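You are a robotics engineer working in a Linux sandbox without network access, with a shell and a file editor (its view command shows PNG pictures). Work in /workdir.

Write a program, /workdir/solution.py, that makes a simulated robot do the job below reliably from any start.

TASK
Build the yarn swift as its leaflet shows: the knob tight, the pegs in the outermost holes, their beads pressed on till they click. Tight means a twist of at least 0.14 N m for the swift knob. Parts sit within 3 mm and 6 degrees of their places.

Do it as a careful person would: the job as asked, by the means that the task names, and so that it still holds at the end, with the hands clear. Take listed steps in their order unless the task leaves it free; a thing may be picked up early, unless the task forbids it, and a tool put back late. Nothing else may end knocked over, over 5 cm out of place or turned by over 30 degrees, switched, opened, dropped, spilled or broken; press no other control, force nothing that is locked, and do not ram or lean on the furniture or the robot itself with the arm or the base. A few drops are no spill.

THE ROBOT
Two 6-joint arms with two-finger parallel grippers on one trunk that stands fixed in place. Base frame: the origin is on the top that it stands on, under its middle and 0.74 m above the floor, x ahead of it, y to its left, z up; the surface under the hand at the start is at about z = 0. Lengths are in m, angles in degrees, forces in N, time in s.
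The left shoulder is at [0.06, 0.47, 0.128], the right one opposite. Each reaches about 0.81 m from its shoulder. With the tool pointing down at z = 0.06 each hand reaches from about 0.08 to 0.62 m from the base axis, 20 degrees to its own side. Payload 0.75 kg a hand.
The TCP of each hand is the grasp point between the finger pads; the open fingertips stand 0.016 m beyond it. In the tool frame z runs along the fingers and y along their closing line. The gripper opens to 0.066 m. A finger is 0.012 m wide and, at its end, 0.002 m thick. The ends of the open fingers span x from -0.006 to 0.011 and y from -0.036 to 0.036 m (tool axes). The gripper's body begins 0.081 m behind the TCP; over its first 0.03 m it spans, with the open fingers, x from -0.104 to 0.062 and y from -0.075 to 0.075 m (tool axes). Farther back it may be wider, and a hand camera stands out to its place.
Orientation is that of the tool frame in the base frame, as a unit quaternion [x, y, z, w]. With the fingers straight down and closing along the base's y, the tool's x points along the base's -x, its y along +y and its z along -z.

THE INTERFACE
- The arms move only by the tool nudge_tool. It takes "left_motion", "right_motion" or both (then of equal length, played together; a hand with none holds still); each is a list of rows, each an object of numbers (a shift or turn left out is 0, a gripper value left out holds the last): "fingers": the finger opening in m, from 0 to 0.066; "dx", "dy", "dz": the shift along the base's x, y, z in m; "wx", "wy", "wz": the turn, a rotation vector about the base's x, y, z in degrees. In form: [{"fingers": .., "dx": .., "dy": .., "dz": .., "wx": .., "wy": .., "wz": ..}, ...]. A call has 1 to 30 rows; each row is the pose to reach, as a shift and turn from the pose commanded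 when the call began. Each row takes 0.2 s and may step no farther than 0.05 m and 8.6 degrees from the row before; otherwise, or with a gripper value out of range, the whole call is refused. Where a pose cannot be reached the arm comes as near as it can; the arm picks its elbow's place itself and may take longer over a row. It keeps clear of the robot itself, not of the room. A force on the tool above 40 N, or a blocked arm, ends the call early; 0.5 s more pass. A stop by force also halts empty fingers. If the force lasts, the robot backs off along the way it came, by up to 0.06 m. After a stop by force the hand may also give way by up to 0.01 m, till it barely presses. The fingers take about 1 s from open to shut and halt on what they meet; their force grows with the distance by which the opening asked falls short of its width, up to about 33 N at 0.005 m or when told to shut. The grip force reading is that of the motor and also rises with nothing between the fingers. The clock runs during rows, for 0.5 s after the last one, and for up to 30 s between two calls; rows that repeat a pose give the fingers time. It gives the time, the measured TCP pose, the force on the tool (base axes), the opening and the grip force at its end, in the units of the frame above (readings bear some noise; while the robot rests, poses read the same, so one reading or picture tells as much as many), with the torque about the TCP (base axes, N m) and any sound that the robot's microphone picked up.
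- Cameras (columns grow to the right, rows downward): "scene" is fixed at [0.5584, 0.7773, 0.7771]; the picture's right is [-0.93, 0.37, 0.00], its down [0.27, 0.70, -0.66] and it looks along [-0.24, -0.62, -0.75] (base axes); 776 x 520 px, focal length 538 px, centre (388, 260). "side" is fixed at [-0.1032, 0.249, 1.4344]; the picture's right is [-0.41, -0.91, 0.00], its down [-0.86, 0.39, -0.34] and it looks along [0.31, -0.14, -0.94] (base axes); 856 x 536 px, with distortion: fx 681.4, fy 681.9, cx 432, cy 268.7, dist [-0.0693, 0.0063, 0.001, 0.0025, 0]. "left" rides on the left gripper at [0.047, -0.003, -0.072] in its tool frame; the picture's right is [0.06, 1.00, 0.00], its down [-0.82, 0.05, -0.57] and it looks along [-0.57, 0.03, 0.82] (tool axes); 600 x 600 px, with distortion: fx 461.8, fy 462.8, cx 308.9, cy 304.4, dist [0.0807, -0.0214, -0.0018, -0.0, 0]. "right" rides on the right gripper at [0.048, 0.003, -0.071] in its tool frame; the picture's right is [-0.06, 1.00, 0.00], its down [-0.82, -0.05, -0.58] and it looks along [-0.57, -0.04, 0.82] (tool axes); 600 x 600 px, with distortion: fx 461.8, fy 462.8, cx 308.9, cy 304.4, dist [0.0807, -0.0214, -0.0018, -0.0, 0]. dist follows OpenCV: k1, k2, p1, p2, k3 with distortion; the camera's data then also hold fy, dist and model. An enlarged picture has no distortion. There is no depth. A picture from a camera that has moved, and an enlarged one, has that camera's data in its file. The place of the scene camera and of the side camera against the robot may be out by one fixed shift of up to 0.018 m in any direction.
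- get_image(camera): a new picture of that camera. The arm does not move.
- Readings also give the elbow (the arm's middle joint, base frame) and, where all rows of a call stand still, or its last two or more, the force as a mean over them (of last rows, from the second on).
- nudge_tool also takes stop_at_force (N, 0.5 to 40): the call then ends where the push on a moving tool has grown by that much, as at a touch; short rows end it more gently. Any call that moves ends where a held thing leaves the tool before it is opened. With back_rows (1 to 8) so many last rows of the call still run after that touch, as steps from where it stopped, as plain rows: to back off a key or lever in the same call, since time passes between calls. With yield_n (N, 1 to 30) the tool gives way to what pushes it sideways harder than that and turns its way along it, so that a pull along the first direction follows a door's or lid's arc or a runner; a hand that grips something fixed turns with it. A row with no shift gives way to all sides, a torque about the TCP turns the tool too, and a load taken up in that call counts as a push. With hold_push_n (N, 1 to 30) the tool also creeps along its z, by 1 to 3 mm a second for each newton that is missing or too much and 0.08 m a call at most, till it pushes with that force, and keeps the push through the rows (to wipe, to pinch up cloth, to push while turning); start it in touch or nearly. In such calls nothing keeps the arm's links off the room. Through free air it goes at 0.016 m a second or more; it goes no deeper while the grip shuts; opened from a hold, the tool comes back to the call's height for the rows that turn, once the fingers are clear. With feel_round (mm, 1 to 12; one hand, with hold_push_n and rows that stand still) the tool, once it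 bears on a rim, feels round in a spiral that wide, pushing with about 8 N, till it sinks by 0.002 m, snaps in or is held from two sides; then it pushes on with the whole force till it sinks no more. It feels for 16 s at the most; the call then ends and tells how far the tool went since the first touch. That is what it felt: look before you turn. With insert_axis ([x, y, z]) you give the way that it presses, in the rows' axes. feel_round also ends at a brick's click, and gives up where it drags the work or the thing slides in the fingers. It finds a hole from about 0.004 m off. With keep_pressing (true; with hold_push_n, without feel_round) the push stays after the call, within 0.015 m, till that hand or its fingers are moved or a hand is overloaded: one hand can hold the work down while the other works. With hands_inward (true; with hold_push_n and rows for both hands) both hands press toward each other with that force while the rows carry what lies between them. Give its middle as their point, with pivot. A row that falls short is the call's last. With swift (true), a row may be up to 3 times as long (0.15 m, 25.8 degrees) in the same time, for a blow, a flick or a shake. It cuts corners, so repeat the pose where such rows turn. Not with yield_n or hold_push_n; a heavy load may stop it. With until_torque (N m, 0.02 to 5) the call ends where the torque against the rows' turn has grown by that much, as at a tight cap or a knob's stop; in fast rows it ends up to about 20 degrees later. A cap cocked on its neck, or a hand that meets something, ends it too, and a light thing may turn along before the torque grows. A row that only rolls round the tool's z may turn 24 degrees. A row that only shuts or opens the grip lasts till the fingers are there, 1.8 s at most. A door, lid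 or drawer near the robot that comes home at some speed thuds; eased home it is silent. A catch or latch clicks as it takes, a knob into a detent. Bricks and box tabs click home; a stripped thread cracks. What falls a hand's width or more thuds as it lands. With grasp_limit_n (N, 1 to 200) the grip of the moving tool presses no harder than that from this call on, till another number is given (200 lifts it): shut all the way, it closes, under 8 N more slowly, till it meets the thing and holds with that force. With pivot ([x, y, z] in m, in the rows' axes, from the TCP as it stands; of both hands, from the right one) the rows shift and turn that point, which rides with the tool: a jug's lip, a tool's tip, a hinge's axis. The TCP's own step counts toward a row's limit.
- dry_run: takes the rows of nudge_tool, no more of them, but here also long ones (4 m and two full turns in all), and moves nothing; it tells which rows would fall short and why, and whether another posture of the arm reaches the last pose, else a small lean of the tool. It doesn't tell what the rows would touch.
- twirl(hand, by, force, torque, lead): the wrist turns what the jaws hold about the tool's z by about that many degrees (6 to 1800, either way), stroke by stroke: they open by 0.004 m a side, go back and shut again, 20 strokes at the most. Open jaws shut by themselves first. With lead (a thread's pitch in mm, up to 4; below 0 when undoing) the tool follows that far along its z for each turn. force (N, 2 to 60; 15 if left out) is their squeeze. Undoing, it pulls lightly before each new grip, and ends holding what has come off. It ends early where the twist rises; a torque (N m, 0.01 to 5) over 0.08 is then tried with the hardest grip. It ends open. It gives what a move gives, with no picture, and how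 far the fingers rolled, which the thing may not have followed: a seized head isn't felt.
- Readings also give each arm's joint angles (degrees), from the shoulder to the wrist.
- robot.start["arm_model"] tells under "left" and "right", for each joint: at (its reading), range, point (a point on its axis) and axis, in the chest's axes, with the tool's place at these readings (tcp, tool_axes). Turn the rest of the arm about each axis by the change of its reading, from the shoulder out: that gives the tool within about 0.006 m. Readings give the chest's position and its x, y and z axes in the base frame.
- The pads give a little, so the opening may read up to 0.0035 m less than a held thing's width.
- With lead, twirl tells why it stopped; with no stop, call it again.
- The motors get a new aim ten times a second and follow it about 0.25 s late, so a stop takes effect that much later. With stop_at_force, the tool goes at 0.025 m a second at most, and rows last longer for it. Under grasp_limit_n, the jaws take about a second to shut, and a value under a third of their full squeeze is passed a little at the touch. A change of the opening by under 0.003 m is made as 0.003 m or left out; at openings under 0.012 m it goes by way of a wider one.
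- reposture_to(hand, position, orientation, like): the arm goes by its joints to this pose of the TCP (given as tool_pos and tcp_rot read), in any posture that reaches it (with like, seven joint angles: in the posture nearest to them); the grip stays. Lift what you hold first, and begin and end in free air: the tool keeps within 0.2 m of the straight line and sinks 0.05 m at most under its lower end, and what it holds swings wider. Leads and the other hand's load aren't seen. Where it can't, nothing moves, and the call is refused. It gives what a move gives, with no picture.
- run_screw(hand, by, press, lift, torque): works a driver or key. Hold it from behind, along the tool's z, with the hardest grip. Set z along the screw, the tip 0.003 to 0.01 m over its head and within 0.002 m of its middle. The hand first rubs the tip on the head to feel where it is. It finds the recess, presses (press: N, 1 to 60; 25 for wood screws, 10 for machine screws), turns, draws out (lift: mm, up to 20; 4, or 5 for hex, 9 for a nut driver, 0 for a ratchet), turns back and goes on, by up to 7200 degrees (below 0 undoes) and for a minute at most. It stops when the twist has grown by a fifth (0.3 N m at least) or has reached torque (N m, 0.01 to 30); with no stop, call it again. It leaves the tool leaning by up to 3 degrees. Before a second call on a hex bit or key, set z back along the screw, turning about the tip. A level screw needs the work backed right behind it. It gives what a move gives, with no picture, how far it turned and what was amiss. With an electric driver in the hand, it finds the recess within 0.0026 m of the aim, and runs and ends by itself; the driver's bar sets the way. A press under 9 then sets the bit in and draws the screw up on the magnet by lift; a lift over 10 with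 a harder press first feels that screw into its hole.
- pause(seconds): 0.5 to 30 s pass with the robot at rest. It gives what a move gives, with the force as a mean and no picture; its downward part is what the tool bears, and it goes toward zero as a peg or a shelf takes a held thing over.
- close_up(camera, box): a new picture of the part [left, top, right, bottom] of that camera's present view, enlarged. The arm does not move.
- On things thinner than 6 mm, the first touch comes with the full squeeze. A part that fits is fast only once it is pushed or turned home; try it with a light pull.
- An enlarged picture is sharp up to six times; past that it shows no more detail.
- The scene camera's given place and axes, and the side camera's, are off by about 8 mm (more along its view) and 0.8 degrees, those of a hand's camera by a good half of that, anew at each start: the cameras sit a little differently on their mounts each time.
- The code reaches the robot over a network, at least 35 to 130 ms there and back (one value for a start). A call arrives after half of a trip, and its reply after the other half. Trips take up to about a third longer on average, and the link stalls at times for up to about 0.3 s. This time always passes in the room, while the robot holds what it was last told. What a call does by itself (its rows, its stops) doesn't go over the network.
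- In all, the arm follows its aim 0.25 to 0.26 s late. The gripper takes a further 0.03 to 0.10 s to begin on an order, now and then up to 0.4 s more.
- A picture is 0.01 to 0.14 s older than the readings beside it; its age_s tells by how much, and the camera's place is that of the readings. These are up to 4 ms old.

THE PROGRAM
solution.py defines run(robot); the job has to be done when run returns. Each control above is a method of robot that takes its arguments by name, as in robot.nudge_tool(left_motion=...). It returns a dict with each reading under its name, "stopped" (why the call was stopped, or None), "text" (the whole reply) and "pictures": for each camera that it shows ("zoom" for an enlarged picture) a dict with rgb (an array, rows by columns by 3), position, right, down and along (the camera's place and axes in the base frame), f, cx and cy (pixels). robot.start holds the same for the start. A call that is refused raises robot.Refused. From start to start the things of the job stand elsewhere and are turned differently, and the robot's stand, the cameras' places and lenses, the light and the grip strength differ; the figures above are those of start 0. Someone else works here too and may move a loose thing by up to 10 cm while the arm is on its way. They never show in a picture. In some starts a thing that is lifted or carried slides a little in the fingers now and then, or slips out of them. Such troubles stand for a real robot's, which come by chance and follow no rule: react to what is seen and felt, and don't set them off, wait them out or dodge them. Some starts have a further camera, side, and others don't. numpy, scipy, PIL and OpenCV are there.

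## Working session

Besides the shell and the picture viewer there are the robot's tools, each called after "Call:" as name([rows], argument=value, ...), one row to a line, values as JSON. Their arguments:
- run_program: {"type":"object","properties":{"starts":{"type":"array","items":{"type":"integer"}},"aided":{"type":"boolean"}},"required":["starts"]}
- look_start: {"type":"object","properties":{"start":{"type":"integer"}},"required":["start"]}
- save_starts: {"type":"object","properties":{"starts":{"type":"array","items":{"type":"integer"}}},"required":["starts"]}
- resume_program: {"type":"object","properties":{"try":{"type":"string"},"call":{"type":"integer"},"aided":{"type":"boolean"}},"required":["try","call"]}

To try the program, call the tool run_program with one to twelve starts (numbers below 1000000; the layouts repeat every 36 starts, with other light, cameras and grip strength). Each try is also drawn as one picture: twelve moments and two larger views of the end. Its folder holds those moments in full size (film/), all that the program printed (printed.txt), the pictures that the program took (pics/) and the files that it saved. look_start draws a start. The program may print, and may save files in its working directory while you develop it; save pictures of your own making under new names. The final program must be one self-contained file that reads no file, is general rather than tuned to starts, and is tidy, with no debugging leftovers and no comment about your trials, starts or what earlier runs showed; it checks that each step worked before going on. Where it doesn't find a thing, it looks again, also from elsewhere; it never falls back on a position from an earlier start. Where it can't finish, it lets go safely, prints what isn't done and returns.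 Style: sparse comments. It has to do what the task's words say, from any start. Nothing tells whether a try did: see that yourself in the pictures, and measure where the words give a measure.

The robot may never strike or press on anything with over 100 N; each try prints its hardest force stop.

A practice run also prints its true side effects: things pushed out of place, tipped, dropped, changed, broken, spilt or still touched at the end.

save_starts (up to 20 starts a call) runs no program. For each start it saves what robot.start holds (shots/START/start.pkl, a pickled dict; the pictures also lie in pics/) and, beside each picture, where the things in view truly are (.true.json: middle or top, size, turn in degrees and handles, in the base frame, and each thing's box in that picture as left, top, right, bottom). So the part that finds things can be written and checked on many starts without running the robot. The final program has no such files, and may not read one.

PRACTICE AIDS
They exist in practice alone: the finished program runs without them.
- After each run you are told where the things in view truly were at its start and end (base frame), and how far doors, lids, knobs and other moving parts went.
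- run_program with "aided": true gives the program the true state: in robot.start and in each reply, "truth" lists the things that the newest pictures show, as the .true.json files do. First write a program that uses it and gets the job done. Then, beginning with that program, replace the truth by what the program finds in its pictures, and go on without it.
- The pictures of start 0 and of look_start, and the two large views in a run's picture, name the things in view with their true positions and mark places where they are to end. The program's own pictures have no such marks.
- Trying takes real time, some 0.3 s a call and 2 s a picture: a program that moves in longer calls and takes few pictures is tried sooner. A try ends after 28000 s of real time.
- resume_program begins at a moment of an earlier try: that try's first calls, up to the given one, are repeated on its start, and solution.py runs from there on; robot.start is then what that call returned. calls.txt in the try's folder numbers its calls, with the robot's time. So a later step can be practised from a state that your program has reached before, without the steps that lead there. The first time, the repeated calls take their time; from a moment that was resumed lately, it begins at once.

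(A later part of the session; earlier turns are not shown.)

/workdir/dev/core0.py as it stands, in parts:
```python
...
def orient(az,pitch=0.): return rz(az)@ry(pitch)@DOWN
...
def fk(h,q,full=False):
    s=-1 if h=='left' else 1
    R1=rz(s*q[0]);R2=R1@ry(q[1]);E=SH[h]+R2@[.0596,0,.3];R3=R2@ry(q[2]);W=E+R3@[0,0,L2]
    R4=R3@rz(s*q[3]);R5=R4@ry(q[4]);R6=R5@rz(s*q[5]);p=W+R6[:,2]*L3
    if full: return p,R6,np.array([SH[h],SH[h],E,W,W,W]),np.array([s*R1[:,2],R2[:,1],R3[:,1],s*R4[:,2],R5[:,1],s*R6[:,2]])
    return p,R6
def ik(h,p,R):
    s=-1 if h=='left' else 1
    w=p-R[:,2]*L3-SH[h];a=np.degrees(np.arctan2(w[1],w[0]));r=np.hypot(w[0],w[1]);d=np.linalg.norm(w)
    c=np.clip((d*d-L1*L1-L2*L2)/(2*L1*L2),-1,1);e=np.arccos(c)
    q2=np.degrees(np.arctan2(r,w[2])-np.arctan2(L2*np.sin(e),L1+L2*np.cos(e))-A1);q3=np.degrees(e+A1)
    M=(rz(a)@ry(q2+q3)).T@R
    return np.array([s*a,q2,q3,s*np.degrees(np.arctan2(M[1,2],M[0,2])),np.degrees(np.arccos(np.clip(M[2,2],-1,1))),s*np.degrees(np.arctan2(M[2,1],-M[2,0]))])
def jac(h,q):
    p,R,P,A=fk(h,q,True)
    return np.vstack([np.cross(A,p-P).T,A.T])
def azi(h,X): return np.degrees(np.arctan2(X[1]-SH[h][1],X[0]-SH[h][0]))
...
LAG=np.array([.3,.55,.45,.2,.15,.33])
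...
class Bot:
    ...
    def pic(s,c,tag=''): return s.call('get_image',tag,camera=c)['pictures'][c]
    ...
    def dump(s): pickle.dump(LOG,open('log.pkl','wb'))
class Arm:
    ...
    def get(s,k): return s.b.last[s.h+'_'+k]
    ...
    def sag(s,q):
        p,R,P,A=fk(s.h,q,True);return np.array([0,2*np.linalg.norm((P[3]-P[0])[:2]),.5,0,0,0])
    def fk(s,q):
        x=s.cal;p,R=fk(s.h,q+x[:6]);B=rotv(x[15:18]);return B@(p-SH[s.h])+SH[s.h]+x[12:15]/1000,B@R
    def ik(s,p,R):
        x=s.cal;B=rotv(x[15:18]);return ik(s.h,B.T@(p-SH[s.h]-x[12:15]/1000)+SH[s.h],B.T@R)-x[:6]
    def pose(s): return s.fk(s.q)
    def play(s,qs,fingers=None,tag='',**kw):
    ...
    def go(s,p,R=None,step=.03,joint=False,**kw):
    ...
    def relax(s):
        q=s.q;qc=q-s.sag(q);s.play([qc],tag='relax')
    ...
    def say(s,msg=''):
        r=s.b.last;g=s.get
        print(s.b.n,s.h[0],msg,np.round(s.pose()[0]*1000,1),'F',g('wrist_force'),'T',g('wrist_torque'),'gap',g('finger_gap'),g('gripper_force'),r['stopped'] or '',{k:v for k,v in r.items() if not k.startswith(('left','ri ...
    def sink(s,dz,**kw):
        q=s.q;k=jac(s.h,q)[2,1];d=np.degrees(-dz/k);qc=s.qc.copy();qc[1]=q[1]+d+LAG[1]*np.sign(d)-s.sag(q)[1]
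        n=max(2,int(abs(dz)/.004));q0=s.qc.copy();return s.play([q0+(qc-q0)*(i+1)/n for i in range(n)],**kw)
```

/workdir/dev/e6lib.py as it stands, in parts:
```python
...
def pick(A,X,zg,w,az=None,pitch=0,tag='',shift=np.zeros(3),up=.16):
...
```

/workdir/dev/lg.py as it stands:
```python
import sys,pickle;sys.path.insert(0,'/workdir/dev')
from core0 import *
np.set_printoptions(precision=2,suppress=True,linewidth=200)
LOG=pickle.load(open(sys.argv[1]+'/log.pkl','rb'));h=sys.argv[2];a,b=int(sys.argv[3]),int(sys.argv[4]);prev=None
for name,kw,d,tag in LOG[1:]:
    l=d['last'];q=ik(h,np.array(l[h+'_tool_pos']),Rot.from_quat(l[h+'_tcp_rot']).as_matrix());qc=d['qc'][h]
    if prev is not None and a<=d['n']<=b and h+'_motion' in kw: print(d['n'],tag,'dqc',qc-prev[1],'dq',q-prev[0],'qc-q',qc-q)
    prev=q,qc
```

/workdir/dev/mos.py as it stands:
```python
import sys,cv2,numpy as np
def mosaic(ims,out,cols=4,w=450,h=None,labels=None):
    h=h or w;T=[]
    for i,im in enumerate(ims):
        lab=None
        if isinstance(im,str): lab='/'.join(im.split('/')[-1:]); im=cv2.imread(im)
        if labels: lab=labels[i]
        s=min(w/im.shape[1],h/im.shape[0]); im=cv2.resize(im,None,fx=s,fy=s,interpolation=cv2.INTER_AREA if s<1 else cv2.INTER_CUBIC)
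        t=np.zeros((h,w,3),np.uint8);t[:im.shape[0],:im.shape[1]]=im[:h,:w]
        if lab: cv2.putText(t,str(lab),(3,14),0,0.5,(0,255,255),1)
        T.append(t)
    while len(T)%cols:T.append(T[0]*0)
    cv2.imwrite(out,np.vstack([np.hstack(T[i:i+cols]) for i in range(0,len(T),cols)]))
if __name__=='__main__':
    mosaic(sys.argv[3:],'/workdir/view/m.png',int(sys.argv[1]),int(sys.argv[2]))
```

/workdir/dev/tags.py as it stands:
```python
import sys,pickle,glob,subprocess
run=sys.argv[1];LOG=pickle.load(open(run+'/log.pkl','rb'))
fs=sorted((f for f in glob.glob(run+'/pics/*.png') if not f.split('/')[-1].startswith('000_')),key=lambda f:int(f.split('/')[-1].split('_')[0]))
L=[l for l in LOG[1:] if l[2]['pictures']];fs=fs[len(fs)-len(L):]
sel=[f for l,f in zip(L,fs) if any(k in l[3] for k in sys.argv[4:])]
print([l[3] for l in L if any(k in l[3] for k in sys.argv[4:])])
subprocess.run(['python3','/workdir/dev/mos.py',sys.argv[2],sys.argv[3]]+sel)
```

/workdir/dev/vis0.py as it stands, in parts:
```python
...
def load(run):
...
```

View /workdir/view/m.png

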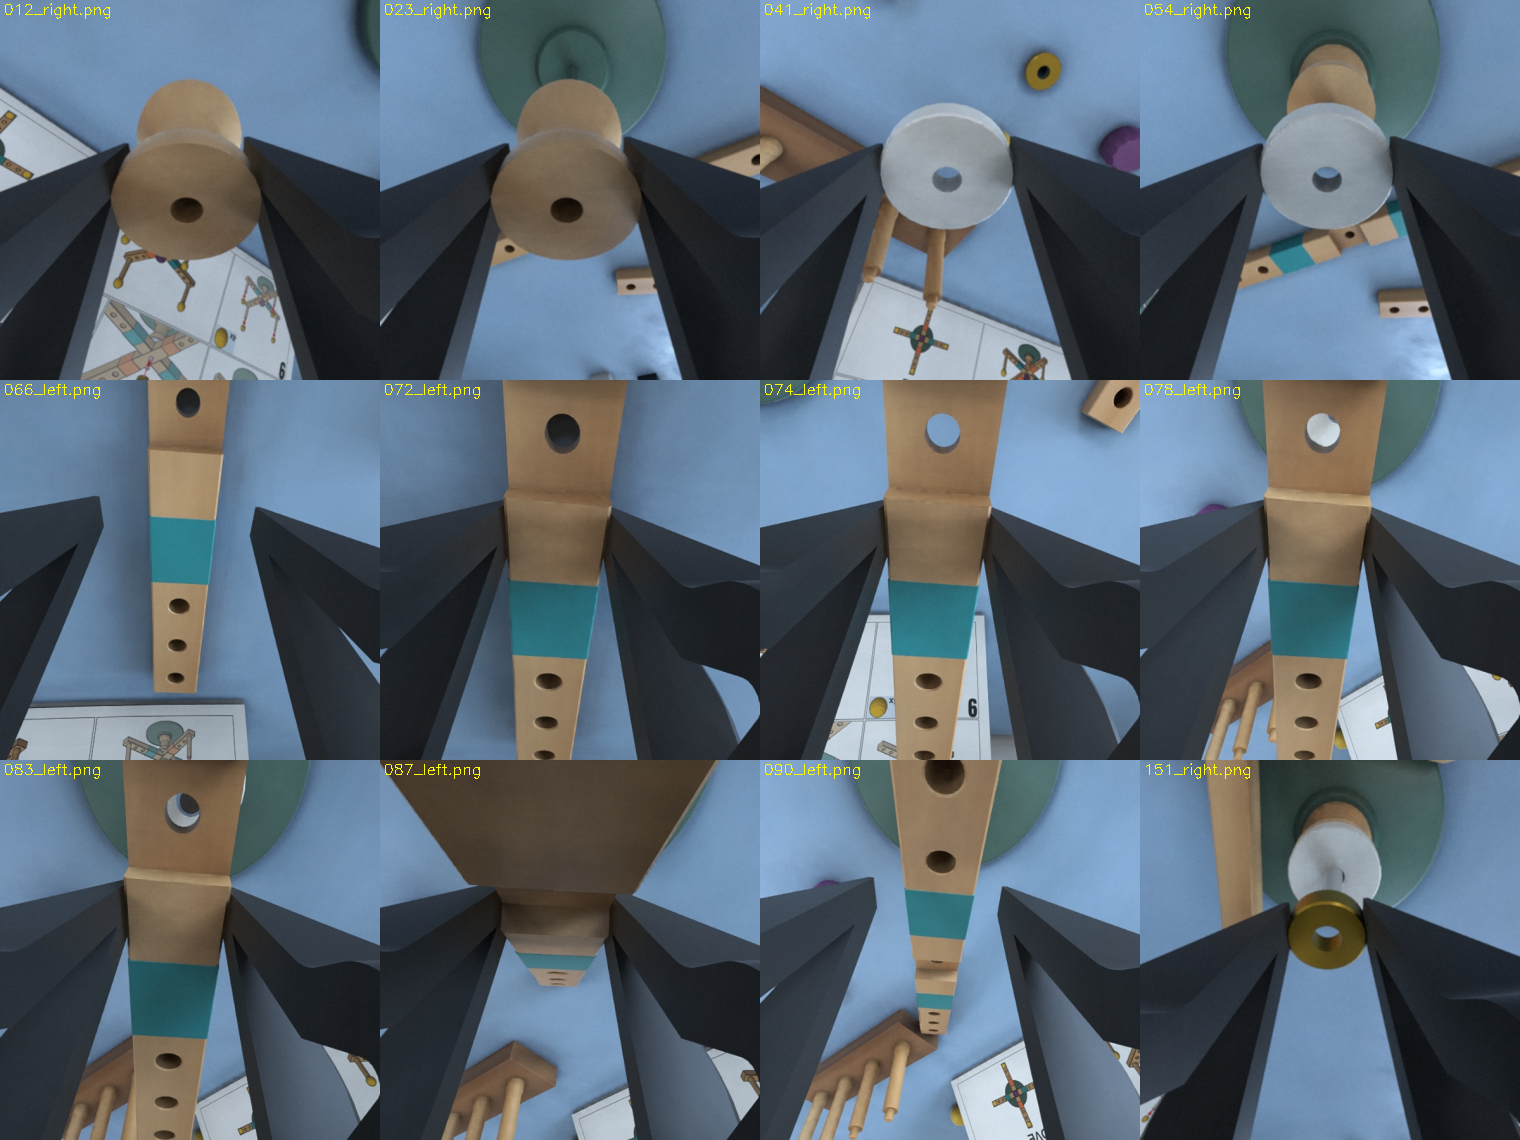

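```bash
cd /workdir; cat > dev/e7.py <<'EOF'
def run(robot):
    b=Bot(robot);L,R=b.L,b.R;top=F+[0,0,.118];A=R;rng=np.random.default_rng(1)
    try:
        T={t['name']:np.array(t['centre'][:2]+[0]) for t in b.truth}
        L.go([.3,.3,.2],orient(-20))
        name='bearing ring';off,Rg=pick(R,T[name],.0175,.04,tag=name)
        Ro=orient(azi('right',F));Tg=top-Ro@off
        E=lambda:(lambda a:((a[0]+a[1]@off-top)*1000).round(1))(A.pose())
        A.go(Tg+[0,0,.02],Ro,joint=True)
        for k in range(22):
            d=np.r_[rng.uniform(-1,1,2)*.0022,0]
            A.go(Tg+d+[0,0,.02],Ro);A.go(Tg+d+[0,0,.007],Ro,step=.005);e0=E();A.relax();e1=E()
            A.sink(e1[2]/1000+.001);e2=E();A.sink(.005);e3=E();print(k,e0,e1,e2,e3,'IN' if e3[2]<-3 else '--',A.get('wrist_force')[2])
            if k%7==0:b.pic('right','try')
        for k in range(5):
            a=k*2.5;d=np.array([np.cos(a),np.sin(a),0])*.003
            A.go(Tg+d+[0,0,.02],Ro);A.go(Tg+d+[0,0,.004],Ro,step=.005);e0=E();t=b.last['clock']
            r=A.play([A.qc]*3,hold_push_n=4,feel_round=4);print(e0,E(),'%.1f s'%(r['clock']-t));A.say();b.pic('right','feel')
            if k==0:print(r['text'][-900:])
            A.qc=A.q-A.sag(A.q)
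        A.go(Tg+[0,0,.03],Ro);b.pic('right','feel')
    finally: b.dump()
EOF
cat dev/core0.py dev/e6lib.py dev/e7.py > solution.py
```

```text
(no output)
```

Call:
run_program(starts=[1], aided=true)

```text
start 1: the program ran to its end; ended at 196 s after 149 calls; force stops 0; side effects: swift ring is still touched; picture: runs/010_start1/film.png
truly, at the start (base frame, m): swift foot middle [0.252, 0.006, 0.059], turned 89.0 degrees; turned column middle [0.406, -0.078, 0.025], turned -20.0 degrees; bearing ring middle [0.288, -0.284, 0.005], turned 8.0 degrees; brass collar middle [0.253, -0.229, 0.005], turned 179.0 degrees; teal swift arm middle [0.296, 0.134, 0.008], turned 180.0 degrees; orange swift arm middle [0.153, 0.296, 0.008], turned -20.0 degrees; swift peg middle [0.412, -0.211, 0.054], turned -90.0 degrees; swift peg middle [0.412, -0.261, 0.054], turned -90.0 degrees; swift peg middle [0.412, -0.311, 0.054], turned -90.0 degrees; swift peg middle [0.412, -0.361, 0.054], turned -90.0 degrees; swift knob middle [0.257, -0.133, 0.01], turned -53.0 degrees; peg bead middle [0.267, -0.345, 0.012], turned -6.0 degrees; peg bead middle [0.58, -0.272, 0.012], turned -42.0 degrees; peg bead middle [0.148, -0.345, 0.012], turned 131.0 degrees; peg bead middle [0.314, -0.221, 0.012], turned -97.0 degrees; black two-by-two sloped brick middle [0.348, 0.491, 0.012], turned 89.0 degrees
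truly, at the end (base frame, m): swift foot middle [0.252, 0.006, 0.059], turned 89.0 degrees; turned column middle [0.406, -0.078, 0.025], turned -20.0 degrees; bearing ring middle [0.251, 0.006, 0.139], turned 36.0 degrees; brass collar middle [0.253, -0.229, 0.005], turned 179.0 degrees; teal swift arm middle [0.296, 0.134, 0.008], turned 180.0 degrees; orange swift arm middle [0.153, 0.296, 0.008], turned -20.0 degrees; swift peg middle [0.412, -0.211, 0.054], turned -90.0 degrees; swift peg middle [0.412, -0.261, 0.054], turned -90.0 degrees; swift peg middle [0.412, -0.311, 0.054], turned -90.0 degrees; swift peg middle [0.412, -0.361, 0.054], turned -90.0 degrees; swift knob middle [0.257, -0.133, 0.01], turned -53.0 degrees; peg bead middle [0.267, -0.345, 0.012], turned -6.0 degrees; peg bead middle [0.58, -0.272, 0.012], turned -42.0 degrees; peg bead middle [0.148, -0.345, 0.012], turned 131.0 degrees; peg bead middle [0.314, -0.221, 0.012], turned -97.0 degrees; white two-by-two brick middle [0.416, 0.455, 0.012], turned 87.0 degrees
 [-0.9 -2.9  6.7] [-0.6 -3.  -0.2] [-0.5 -2.8 -0.3] -- 5.2
20 [0.  0.9 2.6] [-0.1 -0.   2.2] [ 0.5  0.1 -1.4] [-0.   0.2 -5.8] IN 4.5
21 [-0.7 -1.   5.2] [-0.8 -2.   4.3] [-0.  -0.7  0.3] [-0.1 -1.3 -5.3] IN -1.0
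[ 4.  -1.3 -0.1] [ 4.6 -4.6 -0.6] 17.6 s
130 r  [256.8   1.8 134.3] F [-4.2, -12.9, 7.0] T [0.1, 0.14, 0.13] gap 0.0388 32.8  {'the right tool went since the first touch': [0.0002, -0.004, -0.0001]}
.296, 0.1978]
left_tcp_rot: [0.196, 0.979, -0.038, -0.03]
left_wrist_force: [0.0, 0.1, 0.3]
left_mean force: [0.05, 0.11, 0.07]
left_wrist_torque: [0.0, -0.03, -0.05]
left_finger_gap: 0.066
left_gripper_force: 0.2
left_joint angles: [32.9, -11.3, 0.0, 108.5, 5.4, 84.5, 9.6]
left_elbow: [0.0591, 0.4698, 0.434]
right_tool_pos: [0.2557, 0.009, 0.1347]
right_tcp_rot: [-0.575, 0.817, 0.0, 0.031]
right_wrist_force: [-4.2, -12.9, 7.0]
right_mean force: [0.19, 0.65, 7.64]
right_wrist_torque: [0.1, 0.14, 0.13]
right_finger_gap: 0.0388
right_gripper_force: 32.8
right_joint angles: [68.5, 31.6, 0.0, 61.9, -1.9, 83.6, -1.6]
right_elbow: [0.136, -0.2771, 0.352]
right joints allow a turn about the tool's z of: [170.0, -170.0]
the right tool went since the first touch: [0.0002, -0.004, -0.0001]
chest position: [-0.0, 0.0002, 0.1282]
chest axes: [[1.0, 0.0, 0.0001], [0.0, 1.0, 0.0], [-0.0001, 0.0, 1.0]]
[-1.3  2.  -0.6] [ -0.5  -0.6 -11.6] 8.5 s
134 r  [251.9   6.5 123.2] F [-3.6, -10.4, -3.6] T [0.07, -0.13, 0.0] gap 0.0388 33.1 stopped in row 3 (right hand): it sank and bears again, or is held from two sides; the commanded pose is now the measured one {'the right tool went since the first touch': [0.0007, -0.0025, -0.0111]}
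[ 0.1 -3.   3. ] [ -0.4   0.4 -11.5] 9.9 s
138 r  [251.9   7.  123.4] F [-1.6, -4.0, -1.4] T [0.08, -0.09, -0.06] gap 0.0388 33.3 stopped in row 3 (right hand): it sank and bears again, or is held from two sides; the commanded pose is now the measured one {'the right tool went since the first touch': [-0.0011, 0.0025, -0.0111]}
[0.3 1.4 2.8] [ -0.3  -1.  -11.5] 5.4 s
142 r  [252.    5.7 123.4] F [-1.2, -3.6, -0.5] T [0.08, -0.1, -0.03] gap 0.0388 33.1 stopped in row 3 (right hand): it sank and bears again, or is held from two sides; the commanded pose is now the measured one {'the right tool went since the first touch': [-0.0009, -0.0027, -0.0107]}
[-2.5 -1.3  2.7] [-1.4 -4.2 -0.5] 17.6 s
146 r  [250.7   2.2 134.4] F [-4.3, -11.1, 6.1] T [0.13, 0.06, 0.12] gap 0.0388 32.7  {'the right tool went since the first touch': [0.0009, -0.0037, -0.0001]}
```

```bash
cd /workdir; sed -n 4,25p runs/010_start1/printed.txt | cut -c1-200
```

```text
0 [1.  1.9 7. ] [1.  0.9 8.9] [ 1.4  1.7 -0.5] [ 1.4  2.  -0.5] -- 6.3
1 [-2.9  3.5  3.5] [-3.1  2.7  2.6] [-3.1  2.5 -0.4] [-3.1  2.5 -0.5] -- 3.6
2 [ 0.  -0.7  2. ] [ 0.1 -1.1 -0.4] [ 0.1 -1.4 -0.4] [-0.2 -1.2 -4.7] IN -2.8
3 [0.2 0.1 8.8] [0.3 0.4 8.8] [ 0.3 -0.2 -1.2] [ 0.   0.1 -5.6] IN 1.7
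4 [ 0.8 -1.8  0.1] [ 1.  -1.7 -0.3] [ 1.1 -1.9 -0.3] [ 1.4 -1.  -0.5] -- 5.8
5 [ 1.7 -0.7  5.9] [ 2.1 -0.6  5.6] [ 2.1 -0.9 -0.3] [ 2.3 -0.6 -0.4] -- 5.4
6 [-0.1  1.9  2.2] [0.  2.2 2.1] [ 0.1  1.2 -0.3] [ 0.3  2.1 -0.5] -- 10.0
7 [-0.9  1.   1.9] [-1.2  0.2  2.1] [-0.6  1.  -0.5] [-0.4  0.4 -1. ] -- 1.0
8 [-1.4 -0.2  4.8] [-2.3 -1.4  3. ] [-1.8 -0.8 -0.1] [-1.8 -0.7 -0.2] -- 3.4
9 [-1.3 -0.7  2.5] [-1.  -0.1  2. ] [-0.8 -0.9 -1.5] [-0.9 -0.8 -7.6] IN -1.1
10 [ 1.7 -0.4  3.9] [ 1.8 -1.4  5.1] [ 2.4 -0.6 -0.5] [ 2.5 -0.6 -0.5] -- 3.2
11 [-0.5  0.5  1.4] [-0.6 -1.   1.5] [ 0.  -0.2 -1.6] [-0.5 -1.2 -8. ] IN -2.3
12 [0.7 0.5 3.7] [ 0.6 -1.6  2.5] [ 1.4 -0.6 -0.4] [ 1.5 -0.2 -0.4] -- 3.4
13 [ 0.  -0.9  1.4] [-0.3 -2.6  0.8] [-0.1 -1.1 -1.7] [ 0.3 -1.  -6.5] IN 1.5
14 [-2.   1.6  5.9] [-2.  -0.2  4.8] [-1.6  0.5  1.3] [-1.6  0.4 -0.5] -- -0.4
15 [-0.  -2.5  4.7] [ 0.  -1.9  2.7] [ 0.2 -3.8 -0.1] [ 0.3 -3.5 -0.3] -- 0.5
16 [1.2 0.9 2.9] [1.3 0.6 3. ] [ 1.7  0.6 -0.6] [ 1.7  0.8 -0.5] -- 5.0
17 [0.2 1.5 1.9] [0.3 0.1 1.6] [ 0.9  1.1 -0.4] [ 0.8  1.1 -0.4] -- 6.4
18 [-3.8 -0.1  4.5] [-3.8 -0.2  2.4] [-3.6 -1.2  0.2] [-3.7 -0.7 -0.4] -- 5.2
19 [-1.  -3.1  6.9] [-0.9 -2.9  6.7] [-0.6 -3.  -0.2] [-0.5 -2.8 -0.3] -- 5.2
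20 [0.  0.9 2.6] [-0.1 -0.   2.2] [ 0.5  0.1 -1.4] [-0.   0.2 -5.8] IN 4.5
21 [-0.7 -1.   5.2] [-0.8 -2.   4.3] [-0.  -0.7  0.3] [-0.1 -1.3 -5.3] IN -1.0
```

```bash
cd /workdir; cat >> dev/core0.py <<'EOF'
    def point(s,off,q=None):
        p,R=s.fk(s.q if q is None else q);return p+R@off
    def lean(s,e,off):
        q=s.q;P=s.point(off);J=np.array([s.point(off,q+np.eye(6)[j])-P for j in(3,4)]).T[:2];d=np.zeros(6);d[3:5]=np.linalg.solve(J,e);return d
    def rub(s,X,off,over=.003,lag=.002,n=8,inz=.002):
        out=[]
        for k in range(n+1):
            P=s.point(off);out.append(tuple(((P-X)*1000).round(1).tolist()))
            if P[2]<X[2]-inz or k==n: break
            q=s.q;e=X[:2]-P[:2];dist=np.linalg.norm(e);free=P[2]>X[2]+.0005
            if not free:
                if dist<.0007: e=np.array([np.cos(k*2.4),np.sin(k*2.4)])*.001;dist=.001
                e=e*(1+lag/dist)
            d=s.lean(e,off);qc=s.qc.copy();qc[3:5]=(q+d+LAG*np.clip(d/.15,-1,1))[3:5]
            qc[1]=q[1]+np.degrees((P[2]-X[2]+over)/-jac(s.h,q)[2,1])+LAG[1]-s.sag(q)[1]
            q0=s.qc.copy();w=np.ones((6,6))*(np.arange(1,7)/6)[:,None]
            if free:w[:,3:5]=np.minimum(w[:,3:5]*3,1)
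            s.play(list(q0+(qc-q0)*w),tag='rub')
        return P[2]<X[2]-inz,out
EOF
cat > dev/e8.py <<'EOF'
def run(robot):
    b=Bot(robot);L,R=b.L,b.R;top=F+[-.0002,-.0004,.1176];A=R;rng=np.random.default_rng(1)
    try:
        T={t['name']:np.array(t['centre'][:2]+[0]) for t in b.truth}
        L.go([.3,.3,.2],orient(-20))
        name='bearing ring';off,Rg=pick(R,T[name],.0175,.04,tag=name)
        Ro=orient(azi('right',F));Tg=top-Ro@off
        A.go(Tg+[0,0,.02],Ro,joint=True)
        for k in range(24):
            bias=np.array([np.cos(k*2.4),np.sin(k*2.4),0])*(0,.001,.002)[k//8];d=np.r_[rng.uniform(-1,1,2)*.001,0]+bias
            A.go(Tg+d+[0,0,.025],Ro);A.go(Tg+d+[0,0,.006],Ro,step=.006)
            ok,out=A.rub(top+bias,off);print(k,ok,len(out)-1,*[' '.join('%.1f'%x for x in o+bias*1000)+' |' for o in out],A.get('wrist_force')[2])
    finally: b.dump()
EOF
cat dev/core0.py dev/e6lib.py dev/e8.py > solution.py
```

```text
(no output)
```

Call:
run_program(starts=[1], aided=true)

```text
start 1: the program ran to its end; ended at 400 s after 246 calls; force stops 0; side effects: swift foot is still touched; picture: runs/011_start1/film.png
truly, at the start (base frame, m): swift foot middle [0.252, 0.006, 0.059], turned 89.0 degrees; turned column middle [0.406, -0.078, 0.025], turned -20.0 degrees; bearing ring middle [0.288, -0.284, 0.005], turned 8.0 degrees; brass collar middle [0.253, -0.229, 0.005], turned 179.0 degrees; teal swift arm middle [0.296, 0.134, 0.008], turned 180.0 degrees; orange swift arm middle [0.153, 0.296, 0.008], turned -20.0 degrees; swift peg middle [0.412, -0.211, 0.054], turned -90.0 degrees; swift peg middle [0.412, -0.261, 0.054], turned -90.0 degrees; swift peg middle [0.412, -0.311, 0.054], turned -90.0 degrees; swift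 peg middle [0.412, -0.361, 0.054], turned -90.0 degrees; swift knob middle [0.257, -0.133, 0.01], turned -53.0 degrees; peg bead middle [0.267, -0.345, 0.012], turned -6.0 degrees; peg bead middle [0.58, -0.272, 0.012], turned -42.0 degrees; peg bead middle [0.148, -0.345, 0.012], turned 131.0 degrees; peg bead middle [0.314, -0.221, 0.012], turned -97.0 degrees; black two-by-two sloped brick middle [0.348, 0.491, 0.012], turned 89.0 degrees
truly, at the end (base frame, m): swift foot middle [0.252, 0.007, 0.059], turned 89.0 degrees; turned column middle [0.406, -0.078, 0.025], turned -20.0 degrees; bearing ring middle [0.323, -0.345, 0.005], turned 11.0 degrees; brass collar middle [0.253, -0.229, 0.005], turned 179.0 degrees; teal swift arm middle [0.296, 0.134, 0.008], turned 180.0 degrees; orange swift arm middle [0.153, 0.296, 0.008], turned -20.0 degrees; swift peg middle [0.412, -0.211, 0.054], turned -90.0 degrees; swift peg middle [0.412, -0.261, 0.054], turned -90.0 degrees; swift peg middle [0.412, -0.311, 0.054], turned -90.0 degrees; swift peg middle [0.412, -0.361, 0.054], turned -90.0 degrees; swift knob middle [0.257, -0.133, 0.01], turned -53.0 degrees; peg bead middle [0.267, -0.345, 0.012], turned -6.0 degrees; peg bead middle [0.58, -0.272, 0.012], turned -42.0 degrees; peg bead middle [0.148, -0.345, 0.012], turned 131.0 degrees; peg bead middle [0.314, -0.221, 0.012], turned -97.0 degrees; white two-by-two brick middle [0.416, 0.455, 0.012], turned 87.0 degrees
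 0.0 -0.2 | -1.2 -0.8 -0.3 | -1.5 -1.1 -0.4 | -0.8 -0.1 -0.2 | -0.4 0.3 -0.2 | 5.4
8 False 8 -0.8 -0.7 1.4 | 2.8 -1.1 -0.1 | 2.5 -0.3 -0.2 | 2.3 0.0 -0.2 | 2.0 0.0 -0.2 | 1.9 0.1 -0.2 | 0.7 -0.2 -0.3 | 0.7 -0.1 -0.3 | -0.2 -1.9 -0.1 | 5.4
9 False 8 -2.1 -1.9 4.5 | -0.1 -2.0 -0.1 | 1.4 1.4 -0.3 | 0.5 0.4 -0.1 | 0.4 0.3 -0.1 | -0.9 -0.5 -0.1 | -0.7 0.7 -0.2 | -0.7 2.0 -0.1 | -1.3 0.5 0.0 | 6.2
10 False 8 1.7 -3.8 0.8 | 0.6 1.2 0.1 | 0.3 -0.9 -0.2 | -0.4 -3.1 -0.1 | 0.1 -2.2 -0.2 | 0.5 -1.1 -0.3 | 0.7 -1.8 -0.3 | 0.9 -0.9 -0.3 | 0.1 -2.7 -0.1 | 8.0
11 False 8 0.4 0.7 0.9 | 0.4 0.8 -0.1 | 0.6 1.8 -0.2 | -0.2 0.3 -0.4 | 0.2 0.8 -0.4 | -0.8 -0.1 0.0 | -0.9 -0.2 -0.1 | -0.1 0.4 -0.1 | -1.1 -2.2 0.0 | 6.3
12 False 8 -0.7 -1.3 4.5 | -2.9 -2.4 -0.3 | 0.6 0.7 -0.3 | -1.3 -1.3 -0.1 | -0.1 1.0 -0.2 | -1.5 -2.0 -0.1 | -1.3 -2.0 -0.1 | -0.2 0.7 -0.3 | -0.6 -0.2 -0.1 | 5.5
13 False 8 2.4 -2.8 5.5 | -1.6 0.3 -0.2 | -0.3 1.6 -0.3 | 0.4 -0.4 -0.1 | 1.3 0.2 -0.2 | 0.4 -0.7 -0.1 | 0.7 -0.7 -0.2 | 1.2 0.5 -0.1 | 0.7 -0.8 -0.2 | 5.6
14 False 8 -0.2 0.3 1.2 | -1.9 1.2 -0.2 | -1.7 1.2 -0.2 | -1.8 1.2 -0.2 | -1.7 1.0 -0.2 | -1.7 1.0 -0.3 | -1.6 1.0 -0.2 | -1.6 1.1 -0.2 | -1.6 0.9 -0.2 | 12.9
15 False 8 -0.0 -2.2 5.3 | -1.8 -2.3 -0.2 | -0.9 -1.1 -0.1 | -0.8 -0.8 -0.1 | -0.8 -0.8 -0.2 | -0.8 -0.8 -0.2 | -0.6 -1.1 -0.1 | -0.6 -0.9 -0.1 | -1.5 -2.8 -0.1 | 6.2
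16 False 8 2.4 0.8 6.6 | 0.3 -1.1 0.0 | 1.5 2.1 -0.2 | 1.4 2.2 -0.3 | 1.2 0.4 -0.2 | 1.4 0.6 -0.3 | 1.4 0.7 -0.3 | 1.3 0.7 -0.3 | 1.1 -0.1 -0.2 | 5.0
17 False 8 -1.8 0.6 5.4 | -2.7 -2.5 -0.1 | -1.7 -0.3 -0.3 | -1.8 -0.4 -0.2 | -1.6 -0.7 -0.2 | -1.2 -0.2 -0.3 | -1.8 -0.3 -0.2 | -1.8 0.1 -0.3 | -2.6 -1.1 -0.1 | 5.5
18 False 8 1.4 -2.3 4.2 | -0.5 -0.4 -0.2 | -0.4 -0.6 -0.2 | -0.3 -0.9 -0.2 | 0.0 -1.3 -0.2 | 0.4 -1.3 -0.2 | 0.5 -1.3 -0.2 | 0.6 -1.3 -0.2 | 0.7 -1.3 -0.2 | 5.2
19 False 8 -0.5 0.4 5.0 | -0.3 -0.2 -0.3 | 0.1 0.7 -0.2 | 0.2 2.0 -0.3 | 0.4 2.3 -0.2 | -0.8 1.3 -0.2 | -0.5 2.1 -0.3 | -0.3 2.5 -0.2 | -0.9 1.1 0.1 | 3.6
20 True 1 0.0 -0.4 7.2 | -4.0 -7.2 -7.8 | 5.4
21 False 8 2.5 -1.6 5.8 | 1.6 0.7 -0.1 | 1.6 0.8 -0.1 | 1.6 0.8 -0.2 | 1.6 0.8 -0.1 | 1.5 0.8 -0.1 | 1.6 -0.2 -0.3 | 1.6 -0.1 -0.3 | 0.8 -1.5 -0.1 | 6.8
22 False 8 -1.5 1.8 5.7 | -2.9 -2.5 -0.1 | -1.6 0.5 0.2 | -1.9 -0.9 -0.2 | -1.9 -0.5 -0.2 | -2.0 0.0 -0.3 | -2.0 0.2 -0.3 | -1.1 1.5 -0.2 | -2.1 0.3 -0.3 | 9.8
23 False 8 -0.6 -1.7 2.2 | 0.5 -5.1 -0.1 | 1.1 -3.4 0.0 | 1.1 -3.0 -0.1 | 1.4 -2.6 -0.2 | 1.4 -2.5 -0.2 | 1.3 -2.5 -0.1 | 1.3 -2.4 -0.1 | 1.0 -2.5 -0.1 | 6.7
```

```bash
cd /workdir; sed -n 4,16p runs/011_start1/printed.txt | cut -c1-200
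```

```text
0 False 8 0.4 1.0 7.6 | -1.7 -3.6 -0.2 | -0.3 -0.6 -0.3 | -0.5 -2.0 -0.2 | 0.2 0.4 -0.1 | 0.3 1.1 -0.2 | -0.7 -1.1 -0.1 | -0.2 -0.7 0.0 | -0.2 -0.5 -0.1 | 7.4
1 False 8 -1.6 0.5 1.5 | 0.9 -2.1 -0.2 | 1.0 -1.5 -0.2 | 1.0 0.3 -0.3 | 0.8 0.7 -0.4 | -0.3 -1.2 -0.2 | -0.2 -1.0 -0.2 | -0.1 -0.8 -0.2 | -0.1 -0.7 -0.2 | 6.0
2 False 8 -0.1 -0.3 -0.3 | 0.5 -0.6 -0.3 | 0.5 0.3 -0.2 | 0.0 -1.4 -0.1 | 0.0 -0.9 -0.3 | 0.3 -0.5 0.0 | 0.2 -0.2 -0.1 | 0.3 -0.0 -0.1 | -0.7 -1.3 -0.2 | 6.7
3 False 8 1.1 0.3 5.9 | -2.0 -4.5 -0.3 | 0.8 -0.4 -0.2 | 0.9 0.0 -0.2 | 0.5 -0.2 -0.2 | -0.6 -0.8 0.0 | -0.6 -0.9 0.0 | -0.5 -0.8 0.0 | -0.5 -0.8 0.0 | 10.2
4 False 8 0.0 -2.0 3.1 | -0.6 -0.5 -0.3 | 1.0 1.0 -0.3 | 0.7 0.5 -0.4 | -0.6 -0.6 -0.1 | 0.4 0.6 -0.1 | -1.5 -1.3 -0.2 | -0.7 -0.8 -0.3 | -0.3 -0.2 -0.2 | 9.2
5 False 8 1.4 0.3 5.0 | -1.8 -3.6 -0.3 | 0.6 -0.1 0.0 | 1.0 -1.1 -0.2 | 1.0 -1.2 -0.1 | 1.0 -1.1 -0.2 | 0.9 -0.7 -0.1 | 0.8 -0.5 -0.2 | 0.7 -0.3 -0.2 | 5.5
6 False 8 -0.2 -0.1 5.9 | -0.8 -3.8 -0.1 | 0.3 -1.2 -0.2 | -0.0 -0.3 -0.1 | 0.2 0.0 -0.1 | -0.8 -0.8 0.0 | -0.3 -0.4 -0.1 | -0.4 -0.3 -0.4 | -1.0 -2.2 -0.3 | 2.7
7 False 8 -0.0 -1.2 3.6 | -1.6 -1.3 -0.3 | 0.0 0.8 -0.2 | 0.1 -0.8 -0.2 | 0.0 0.0 -0.2 | -1.2 -0.8 -0.3 | -1.5 -1.1 -0.4 | -0.8 -0.1 -0.2 | -0.4 0.3 -0.2 | 5.4
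8 False 8 -0.8 -0.7 1.4 | 2.8 -1.1 -0.1 | 2.5 -0.3 -0.2 | 2.3 0.0 -0.2 | 2.0 0.0 -0.2 | 1.9 0.1 -0.2 | 0.7 -0.2 -0.3 | 0.7 -0.1 -0.3 | -0.2 -1.9 -0.1 | 5.4
9 False 8 -2.1 -1.9 4.5 | -0.1 -2.0 -0.1 | 1.4 1.4 -0.3 | 0.5 0.4 -0.1 | 0.4 0.3 -0.1 | -0.9 -0.5 -0.1 | -0.7 0.7 -0.2 | -0.7 2.0 -0.1 | -1.3 0.5 0.0 | 6.2
10 False 8 1.7 -3.8 0.8 | 0.6 1.2 0.1 | 0.3 -0.9 -0.2 | -0.4 -3.1 -0.1 | 0.1 -2.2 -0.2 | 0.5 -1.1 -0.3 | 0.7 -1.8 -0.3 | 0.9 -0.9 -0.3 | 0.1 -2.7 -0.1 | 8.0
11 False 8 0.4 0.7 0.9 | 0.4 0.8 -0.1 | 0.6 1.8 -0.2 | -0.2 0.3 -0.4 | 0.2 0.8 -0.4 | -0.8 -0.1 0.0 | -0.9 -0.2 -0.1 | -0.1 0.4 -0.1 | -1.1 -2.2 0.0 | 6.3
12 False 8 -0.7 -1.3 4.5 | -2.9 -2.4 -0.3 | 0.6 0.7 -0.3 | -1.3 -1.3 -0.1 | -0.1 1.0 -0.2 | -1.5 -2.0 -0.1 | -1.3 -2.0 -0.1 | -0.2 0.7 -0.3 | -0.6 -0.2 -0.1 | 5.5
```

```bash
cd /workdir; sed -n 1,3p runs/011_start1/printed.txt | cut -c1-200; python3 dev/tags.py runs/011_start1 3 300 ring;  python3 dev/lg.py runs/011_start1 right 10 26
```

```text
8 r bearing ring down [-1.  -0.5 -0.8] [(1.5, 1.0), (1.4, 0.9), (0.6, 0.2)] [ 287.4 -284.2   16.9] F [-3.9, -4.0, 1.2] T [-0.04, 0.15, 0.08] gap 0.0598 0.1  
9 r grip [ 288.7 -283.5   16.9] F [-0.9, -3.1, 0.2] T [-0.01, 0.08, 0.03] gap 0.0 26.2  
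12 r held [ 289.3 -283.7  160.7] F [-1.0, 1.5, -4.6] T [0.04, -0.09, -0.08] gap 0.0 26.3  
['bearing ring pre', 'bearing ring grip', 'bearing ring held']
11  dqc [ -0.16 -14.99 -15.59   0.05  29.57  -0.39] dq [ -0.3  -14.22 -15.47   0.28  29.58  -0.69] qc-q [ 0.1  -1.24 -0.71 -0.03  0.13  0.22]
13  dqc [ 28.55  45.05 -60.36   0.41  16.03  -0.  ] dq [ 28.37  44.54 -60.35   0.42  16.22   0.18] qc-q [ 0.29 -0.73 -0.72 -0.03 -0.06  0.03]
14  dqc [ 0.03  0.12 -1.43 -0.4   1.16 -0.51] dq [ 0.01  0.14 -1.53 -0.38  1.23 -0.04] qc-q [ 0.31 -0.75 -0.63 -0.04 -0.14 -0.43]
15  dqc [ 0.01 -0.88  4.64  0.4  -3.97 -0.01] dq [ 0.02  0.05  3.37  0.07 -3.32 -0.01] qc-q [ 0.29 -1.68  0.64  0.29 -0.79 -0.43]
16 rub dqc [ 0.    2.36  0.   -0.3   1.23  0.  ] dq [ 0.14  0.39  0.84 -0.24  0.47 -0.  ] qc-q [ 0.16  0.3  -0.2   0.23 -0.03 -0.43]
17 rub dqc [ 0.   -0.47  0.   -0.53 -1.71  0.  ] dq [ 0.04  0.02 -0.03 -0.17 -0.85 -0.03] qc-q [ 0.12 -0.19 -0.17 -0.12 -0.89 -0.4 ]
18 rub dqc [ 0.    0.01  0.   -0.42  1.75  0.  ] dq [ 0.11 -0.01  0.   -0.31  0.36 -0.21] qc-q [ 0.01 -0.18 -0.17 -0.23  0.51 -0.19]
19 rub dqc [ 0.    0.    0.    0.5  -1.72  0.  ] dq [ 0.02  0.25 -0.45 -0.01 -0.21  0.02] qc-q [-0.01 -0.42  0.28  0.27 -1.   -0.21]
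20 rub dqc [0.   0.25 0.   0.61 1.55 0.  ] dq [-0.21 -0.06  0.11  0.54 -0.28 -0.06] qc-q [ 0.2  -0.11  0.16  0.34  0.84 -0.15]
21 rub dqc [ 0.   -0.07  0.   -0.51  0.13  0.  ] dq [ 0.11  0.05 -0.09 -0.22  0.74 -0.06] qc-q [ 0.09 -0.23  0.26  0.05  0.24 -0.09]
22 rub dqc [ 0.    0.06  0.   -0.42 -1.25  0.  ] dq [ 0.16 -0.11  0.16 -0.45 -0.3   0.02] qc-q [-0.06 -0.07  0.1   0.08 -0.72 -0.11]
23 rub dqc [ 0.   -0.09  0.   -0.   -0.17  0.  ] dq [-0.04 -0.    0.02  0.09 -0.08 -0.04] qc-q [-0.02 -0.16  0.08 -0.02 -0.8  -0.07]
24  dqc [-0.53 -2.2  -4.51  1.06  4.1   0.74] dq [-0.07 -0.03 -3.73  0.66  3.32  0.5 ] qc-q [-0.49 -2.33 -0.7   0.39 -0.02  0.18]
25  dqc [ 0.01 -0.06  4.63 -0.   -3.97 -0.67] dq [-0.09 -0.27  3.91  0.16 -3.62  0.05] qc-q [-0.39 -2.12  0.02  0.23 -0.37 -0.54]
26 rub dqc [ 0.    2.13  0.   -0.86  0.34  0.  ] dq [-0.05 -0.04  0.41 -0.73 -0.02 -0.18] qc-q [-0.34  0.05 -0.39  0.09 -0.01 -0.36]
```

View /workdir/view/m.png

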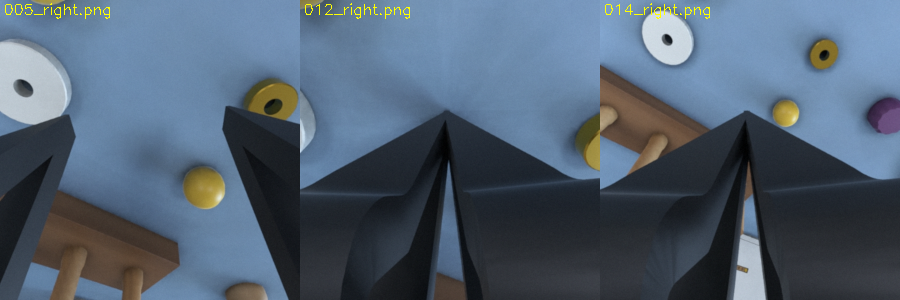

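```bash
cd /workdir; cat > dev/lg2.py <<'EOF'
import sys,pickle;sys.path.insert(0,'/workdir/dev')
from core0 import *
np.set_printoptions(precision=2,suppress=True,linewidth=200,sign=' ',floatmode='fixed')
def taus(h,l,key='wrist_force'):
    q=ik(h,np.array(l[h+'_tool_pos']),Rot.from_quat(l[h+'_tcp_rot']).as_matrix());p,R,P,A=fk(h,q,True)
    F=np.array(l[h+'_'+key]);T=np.array(l[h+'_wrist_torque'])
    return q,np.r_[np.cross(A[:3],P[3]-P[:3])@F,A[3:]@T]
if __name__=='__main__':
  LOG=pickle.load(open(sys.argv[1]+'/log.pkl','rb'));h=sys.argv[2];a,b=int(sys.argv[3]),int(sys.argv[4])
  for name,kw,d,tag in LOG[1:]:
    l=d['last'];q,t=taus(h,l);qc=d['qc'][h]
    if a<=d['n']<=b and not d['pictures']: print(d['n'],name[:5],tag,'qc-q',qc-q,'tau',t,l.get(h+'_mean force',''))
EOF
python3 dev/lg2.py runs/008_start1 left 2 40
```

```text
2 nudge  qc-q [ 0.13 -2.08 -0.92  0.26  0.16  0.18] tau [-0.42  2.61  1.58 -0.07 -0.11 -0.14] 
3 nudge  qc-q [-0.27 -0.36 -0.10 -0.13 -0.15 -0.26] tau [-0.16 -1.55 -1.19  0.09  0.12  0.10] 
4 pause  qc-q [-0.22 -0.37 -0.25 -0.13  0.02 -0.21] tau [ 0.35 -1.40 -1.04  0.06  0.16  0.07] [-0.04, -1.8, 3.96]
5 pause  qc-q [-0.18 -0.43 -0.20 -0.19 -0.07 -0.17] tau [ 0.13 -1.41 -1.04  0.09  0.11  0.11] [-0.08, -1.99, 3.88]
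6 pause  qc-q [-0.18 -0.41 -0.34 -0.19  0.05 -0.17] tau [ 0.49 -1.76 -1.17  0.07  0.12  0.11] [-0.16, -1.39, 3.6]
7 pause  qc-q [-0.14 -0.48 -0.28 -0.26 -0.04 -0.13] tau [ 0.43 -1.28 -0.84  0.11  0.11  0.11] [-0.41, -0.77, 3.21]
8 pause  qc-q [-0.15 -0.45 -0.40 -0.16 -0.00 -0.14] tau [-0.15 -1.15 -0.66  0.07  0.08  0.06] [-0.51, -0.42, 2.91]
9 pause  qc-q [-0.14 -0.60 -0.30 -0.13 -0.11 -0.13] tau [ 0.15 -0.81 -0.33  0.06  0.06  0.09] [-0.65, 0.19, 2.16]
10 pause  qc-q [-0.07 -0.65 -0.46 -0.10 -0.07 -0.06] tau [ 0.66 -0.53 -0.21  0.05  0.03  0.06] [-0.83, 0.74, 1.51]
11 nudge  qc-q [-0.68  0.07 -0.00 -0.63 -0.24 -0.05] tau [ 0.77 -5.24 -4.11  0.27  0.18  0.05] 
12 nudge  qc-q [ 0.16 -2.07 -1.05  0.25  0.20  0.02] tau [-0.20  2.39  1.44 -0.06 -0.13 -0.13] 
13 pause  qc-q [ 0.10 -2.03 -0.87  0.31  0.07 -0.04] tau [-0.73  2.30  1.44 -0.08 -0.14 -0.13] [0.27, 1.17, -4.84]
14 pause  qc-q [ 0.11 -1.91 -0.98  0.28  0.23 -0.03] tau [-0.26  1.91  1.27 -0.11 -0.10 -0.08] [0.3, 0.82, -5.03]
15 pause  qc-q [ 0.08 -1.93 -0.80  0.35  0.16 -0.07] tau [-0.37  2.39  1.38 -0.05 -0.09 -0.13] [0.51, 0.29, -4.61]
16 pause  qc-q [ 0.06 -1.96 -0.65  0.34  0.04 -0.08] tau [-0.29  2.02  1.14 -0.07 -0.10 -0.12] [0.93, -0.22, -4.1]
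17 pause  qc-q [ 0.08 -1.92 -0.55  0.25 -0.04 -0.06] tau [-0.67  1.85  0.89 -0.04 -0.08 -0.09] [1.01, -0.58, -3.62]
18 pause  qc-q [ 0.03 -1.77 -0.59  0.28  0.10 -0.11] tau [-0.33  1.61  0.74 -0.04 -0.07 -0.07] [1.23, -1.38, -2.91]
19 pause  qc-q [-0.03 -1.67 -0.45  0.25  0.02 -0.17] tau [-0.27  1.97  0.77 -0.02 -0.08 -0.05] [1.48, -2.05, -2.03]
20 nudge  qc-q [-0.04 -2.00 -1.10  0.20  0.19  0.01] tau [-0.36  2.29  1.43 -0.07 -0.15 -0.12] 
21 nudge  qc-q [-0.19  0.04 -1.00 -0.26  0.58 -0.09] tau [ 0.21 -1.16 -0.66  0.07  0.01  0.11] 
22 nudge  qc-q [-0.21 -0.04 -1.06 -0.22  0.56 -0.10] tau [ 0.22 -1.68 -0.61  0.03 -0.11  0.14] [-1.31, 1.59, 1.44]
23 nudge  qc-q [-0.21 -0.17 -0.89 -0.19  0.36 -0.10] tau [ 0.54 -0.96 -0.25  0.02 -0.10  0.08] [-1.55, 2.02, 1.48]
24 nudge  qc-q [-0.19 -0.15 -0.96 -0.19  0.41 -0.08] tau [ 0.50 -0.88 -0.25  0.06 -0.12  0.10] [-1.89, 2.22, 1.31]
25 nudge  qc-q [-0.18 -0.14 -1.08 -0.19  0.51 -0.07] tau [ 0.40 -0.88 -0.21  0.04 -0.10  0.10] [-1.55, 2.4, 1.32]
26 nudge  qc-q [-0.15 -0.19 -1.02 -0.10  0.45  0.27] tau [ 0.40 -1.55 -0.10  0.08 -0.05 -0.14] 
27 nudge  qc-q [-0.11 -0.27 -0.95  0.00  0.39  0.32] tau [ 0.18 -1.59  0.16  0.10 -0.14 -0.14] 
28 nudge  qc-q [-0.14 -0.35 -1.01 -0.00  0.12  0.19] tau [ 0.33 -1.34  0.59  0.10 -0.11 -0.11] 
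29 nudge  qc-q [-0.13 -0.59 -0.79 -0.12 -0.05  0.55] tau [-0.06 -0.90  0.56  0.06  0.02 -0.09] 
30 nudge  qc-q [-0.73 -0.91  0.75 -0.56 -0.34 -0.36] tau [ 1.12 -1.93 -1.35  0.06  0.12  0.11] 
31 nudge  qc-q [ 0.32 -1.64 -1.57  0.07  0.41  0.24] tau [-0.27  2.88  1.71 -0.07 -0.13 -0.12] 
32 nudge  qc-q [ 0.28 -1.56 -1.60  0.13  0.46  0.20] tau [ 0.02  2.88  1.52 -0.04 -0.14 -0.11] [0.98, -0.29, -4.91]
33 nudge  qc-q [ 0.26 -1.60 -1.43  0.13  0.32  0.18] tau [-0.37  2.66  1.46 -0.06 -0.12 -0.13] [1.17, -0.76, -4.58]
34 nudge  qc-q [ 0.27 -1.48 -1.54  0.10  0.48  0.19] tau [-0.68  2.55  1.21 -0.10 -0.11 -0.13] [1.19, -1.16, -4.46]
35 nudge  qc-q [ 0.26 -1.47 -1.52  0.10  0.45  0.18] tau [-0.22  2.73  1.30 -0.07 -0.13 -0.10] [1.41, -1.55, -3.83]
36 nudge  qc-q [ 0.26 -1.49 -1.12  0.11  0.07  0.53] tau [-0.62  1.62  0.37 -0.08  0.08 -0.12] 
37 nudge  qc-q [ 0.28 -1.50 -0.61 -0.02 -0.22  0.29] tau [-0.09  1.17  0.05 -0.06  0.13 -0.12] 
38 nudge  qc-q [ 0.23 -1.39 -0.69 -0.05 -0.08  0.66] tau [-0.58  0.81  1.43 -0.06 -0.11 -0.11] 
39 nudge  qc-q [ 0.23 -1.43 -0.51 -0.15 -0.16  0.40] tau [-0.27  1.07  0.81 -0.08 -0.10 -0.12] 
```

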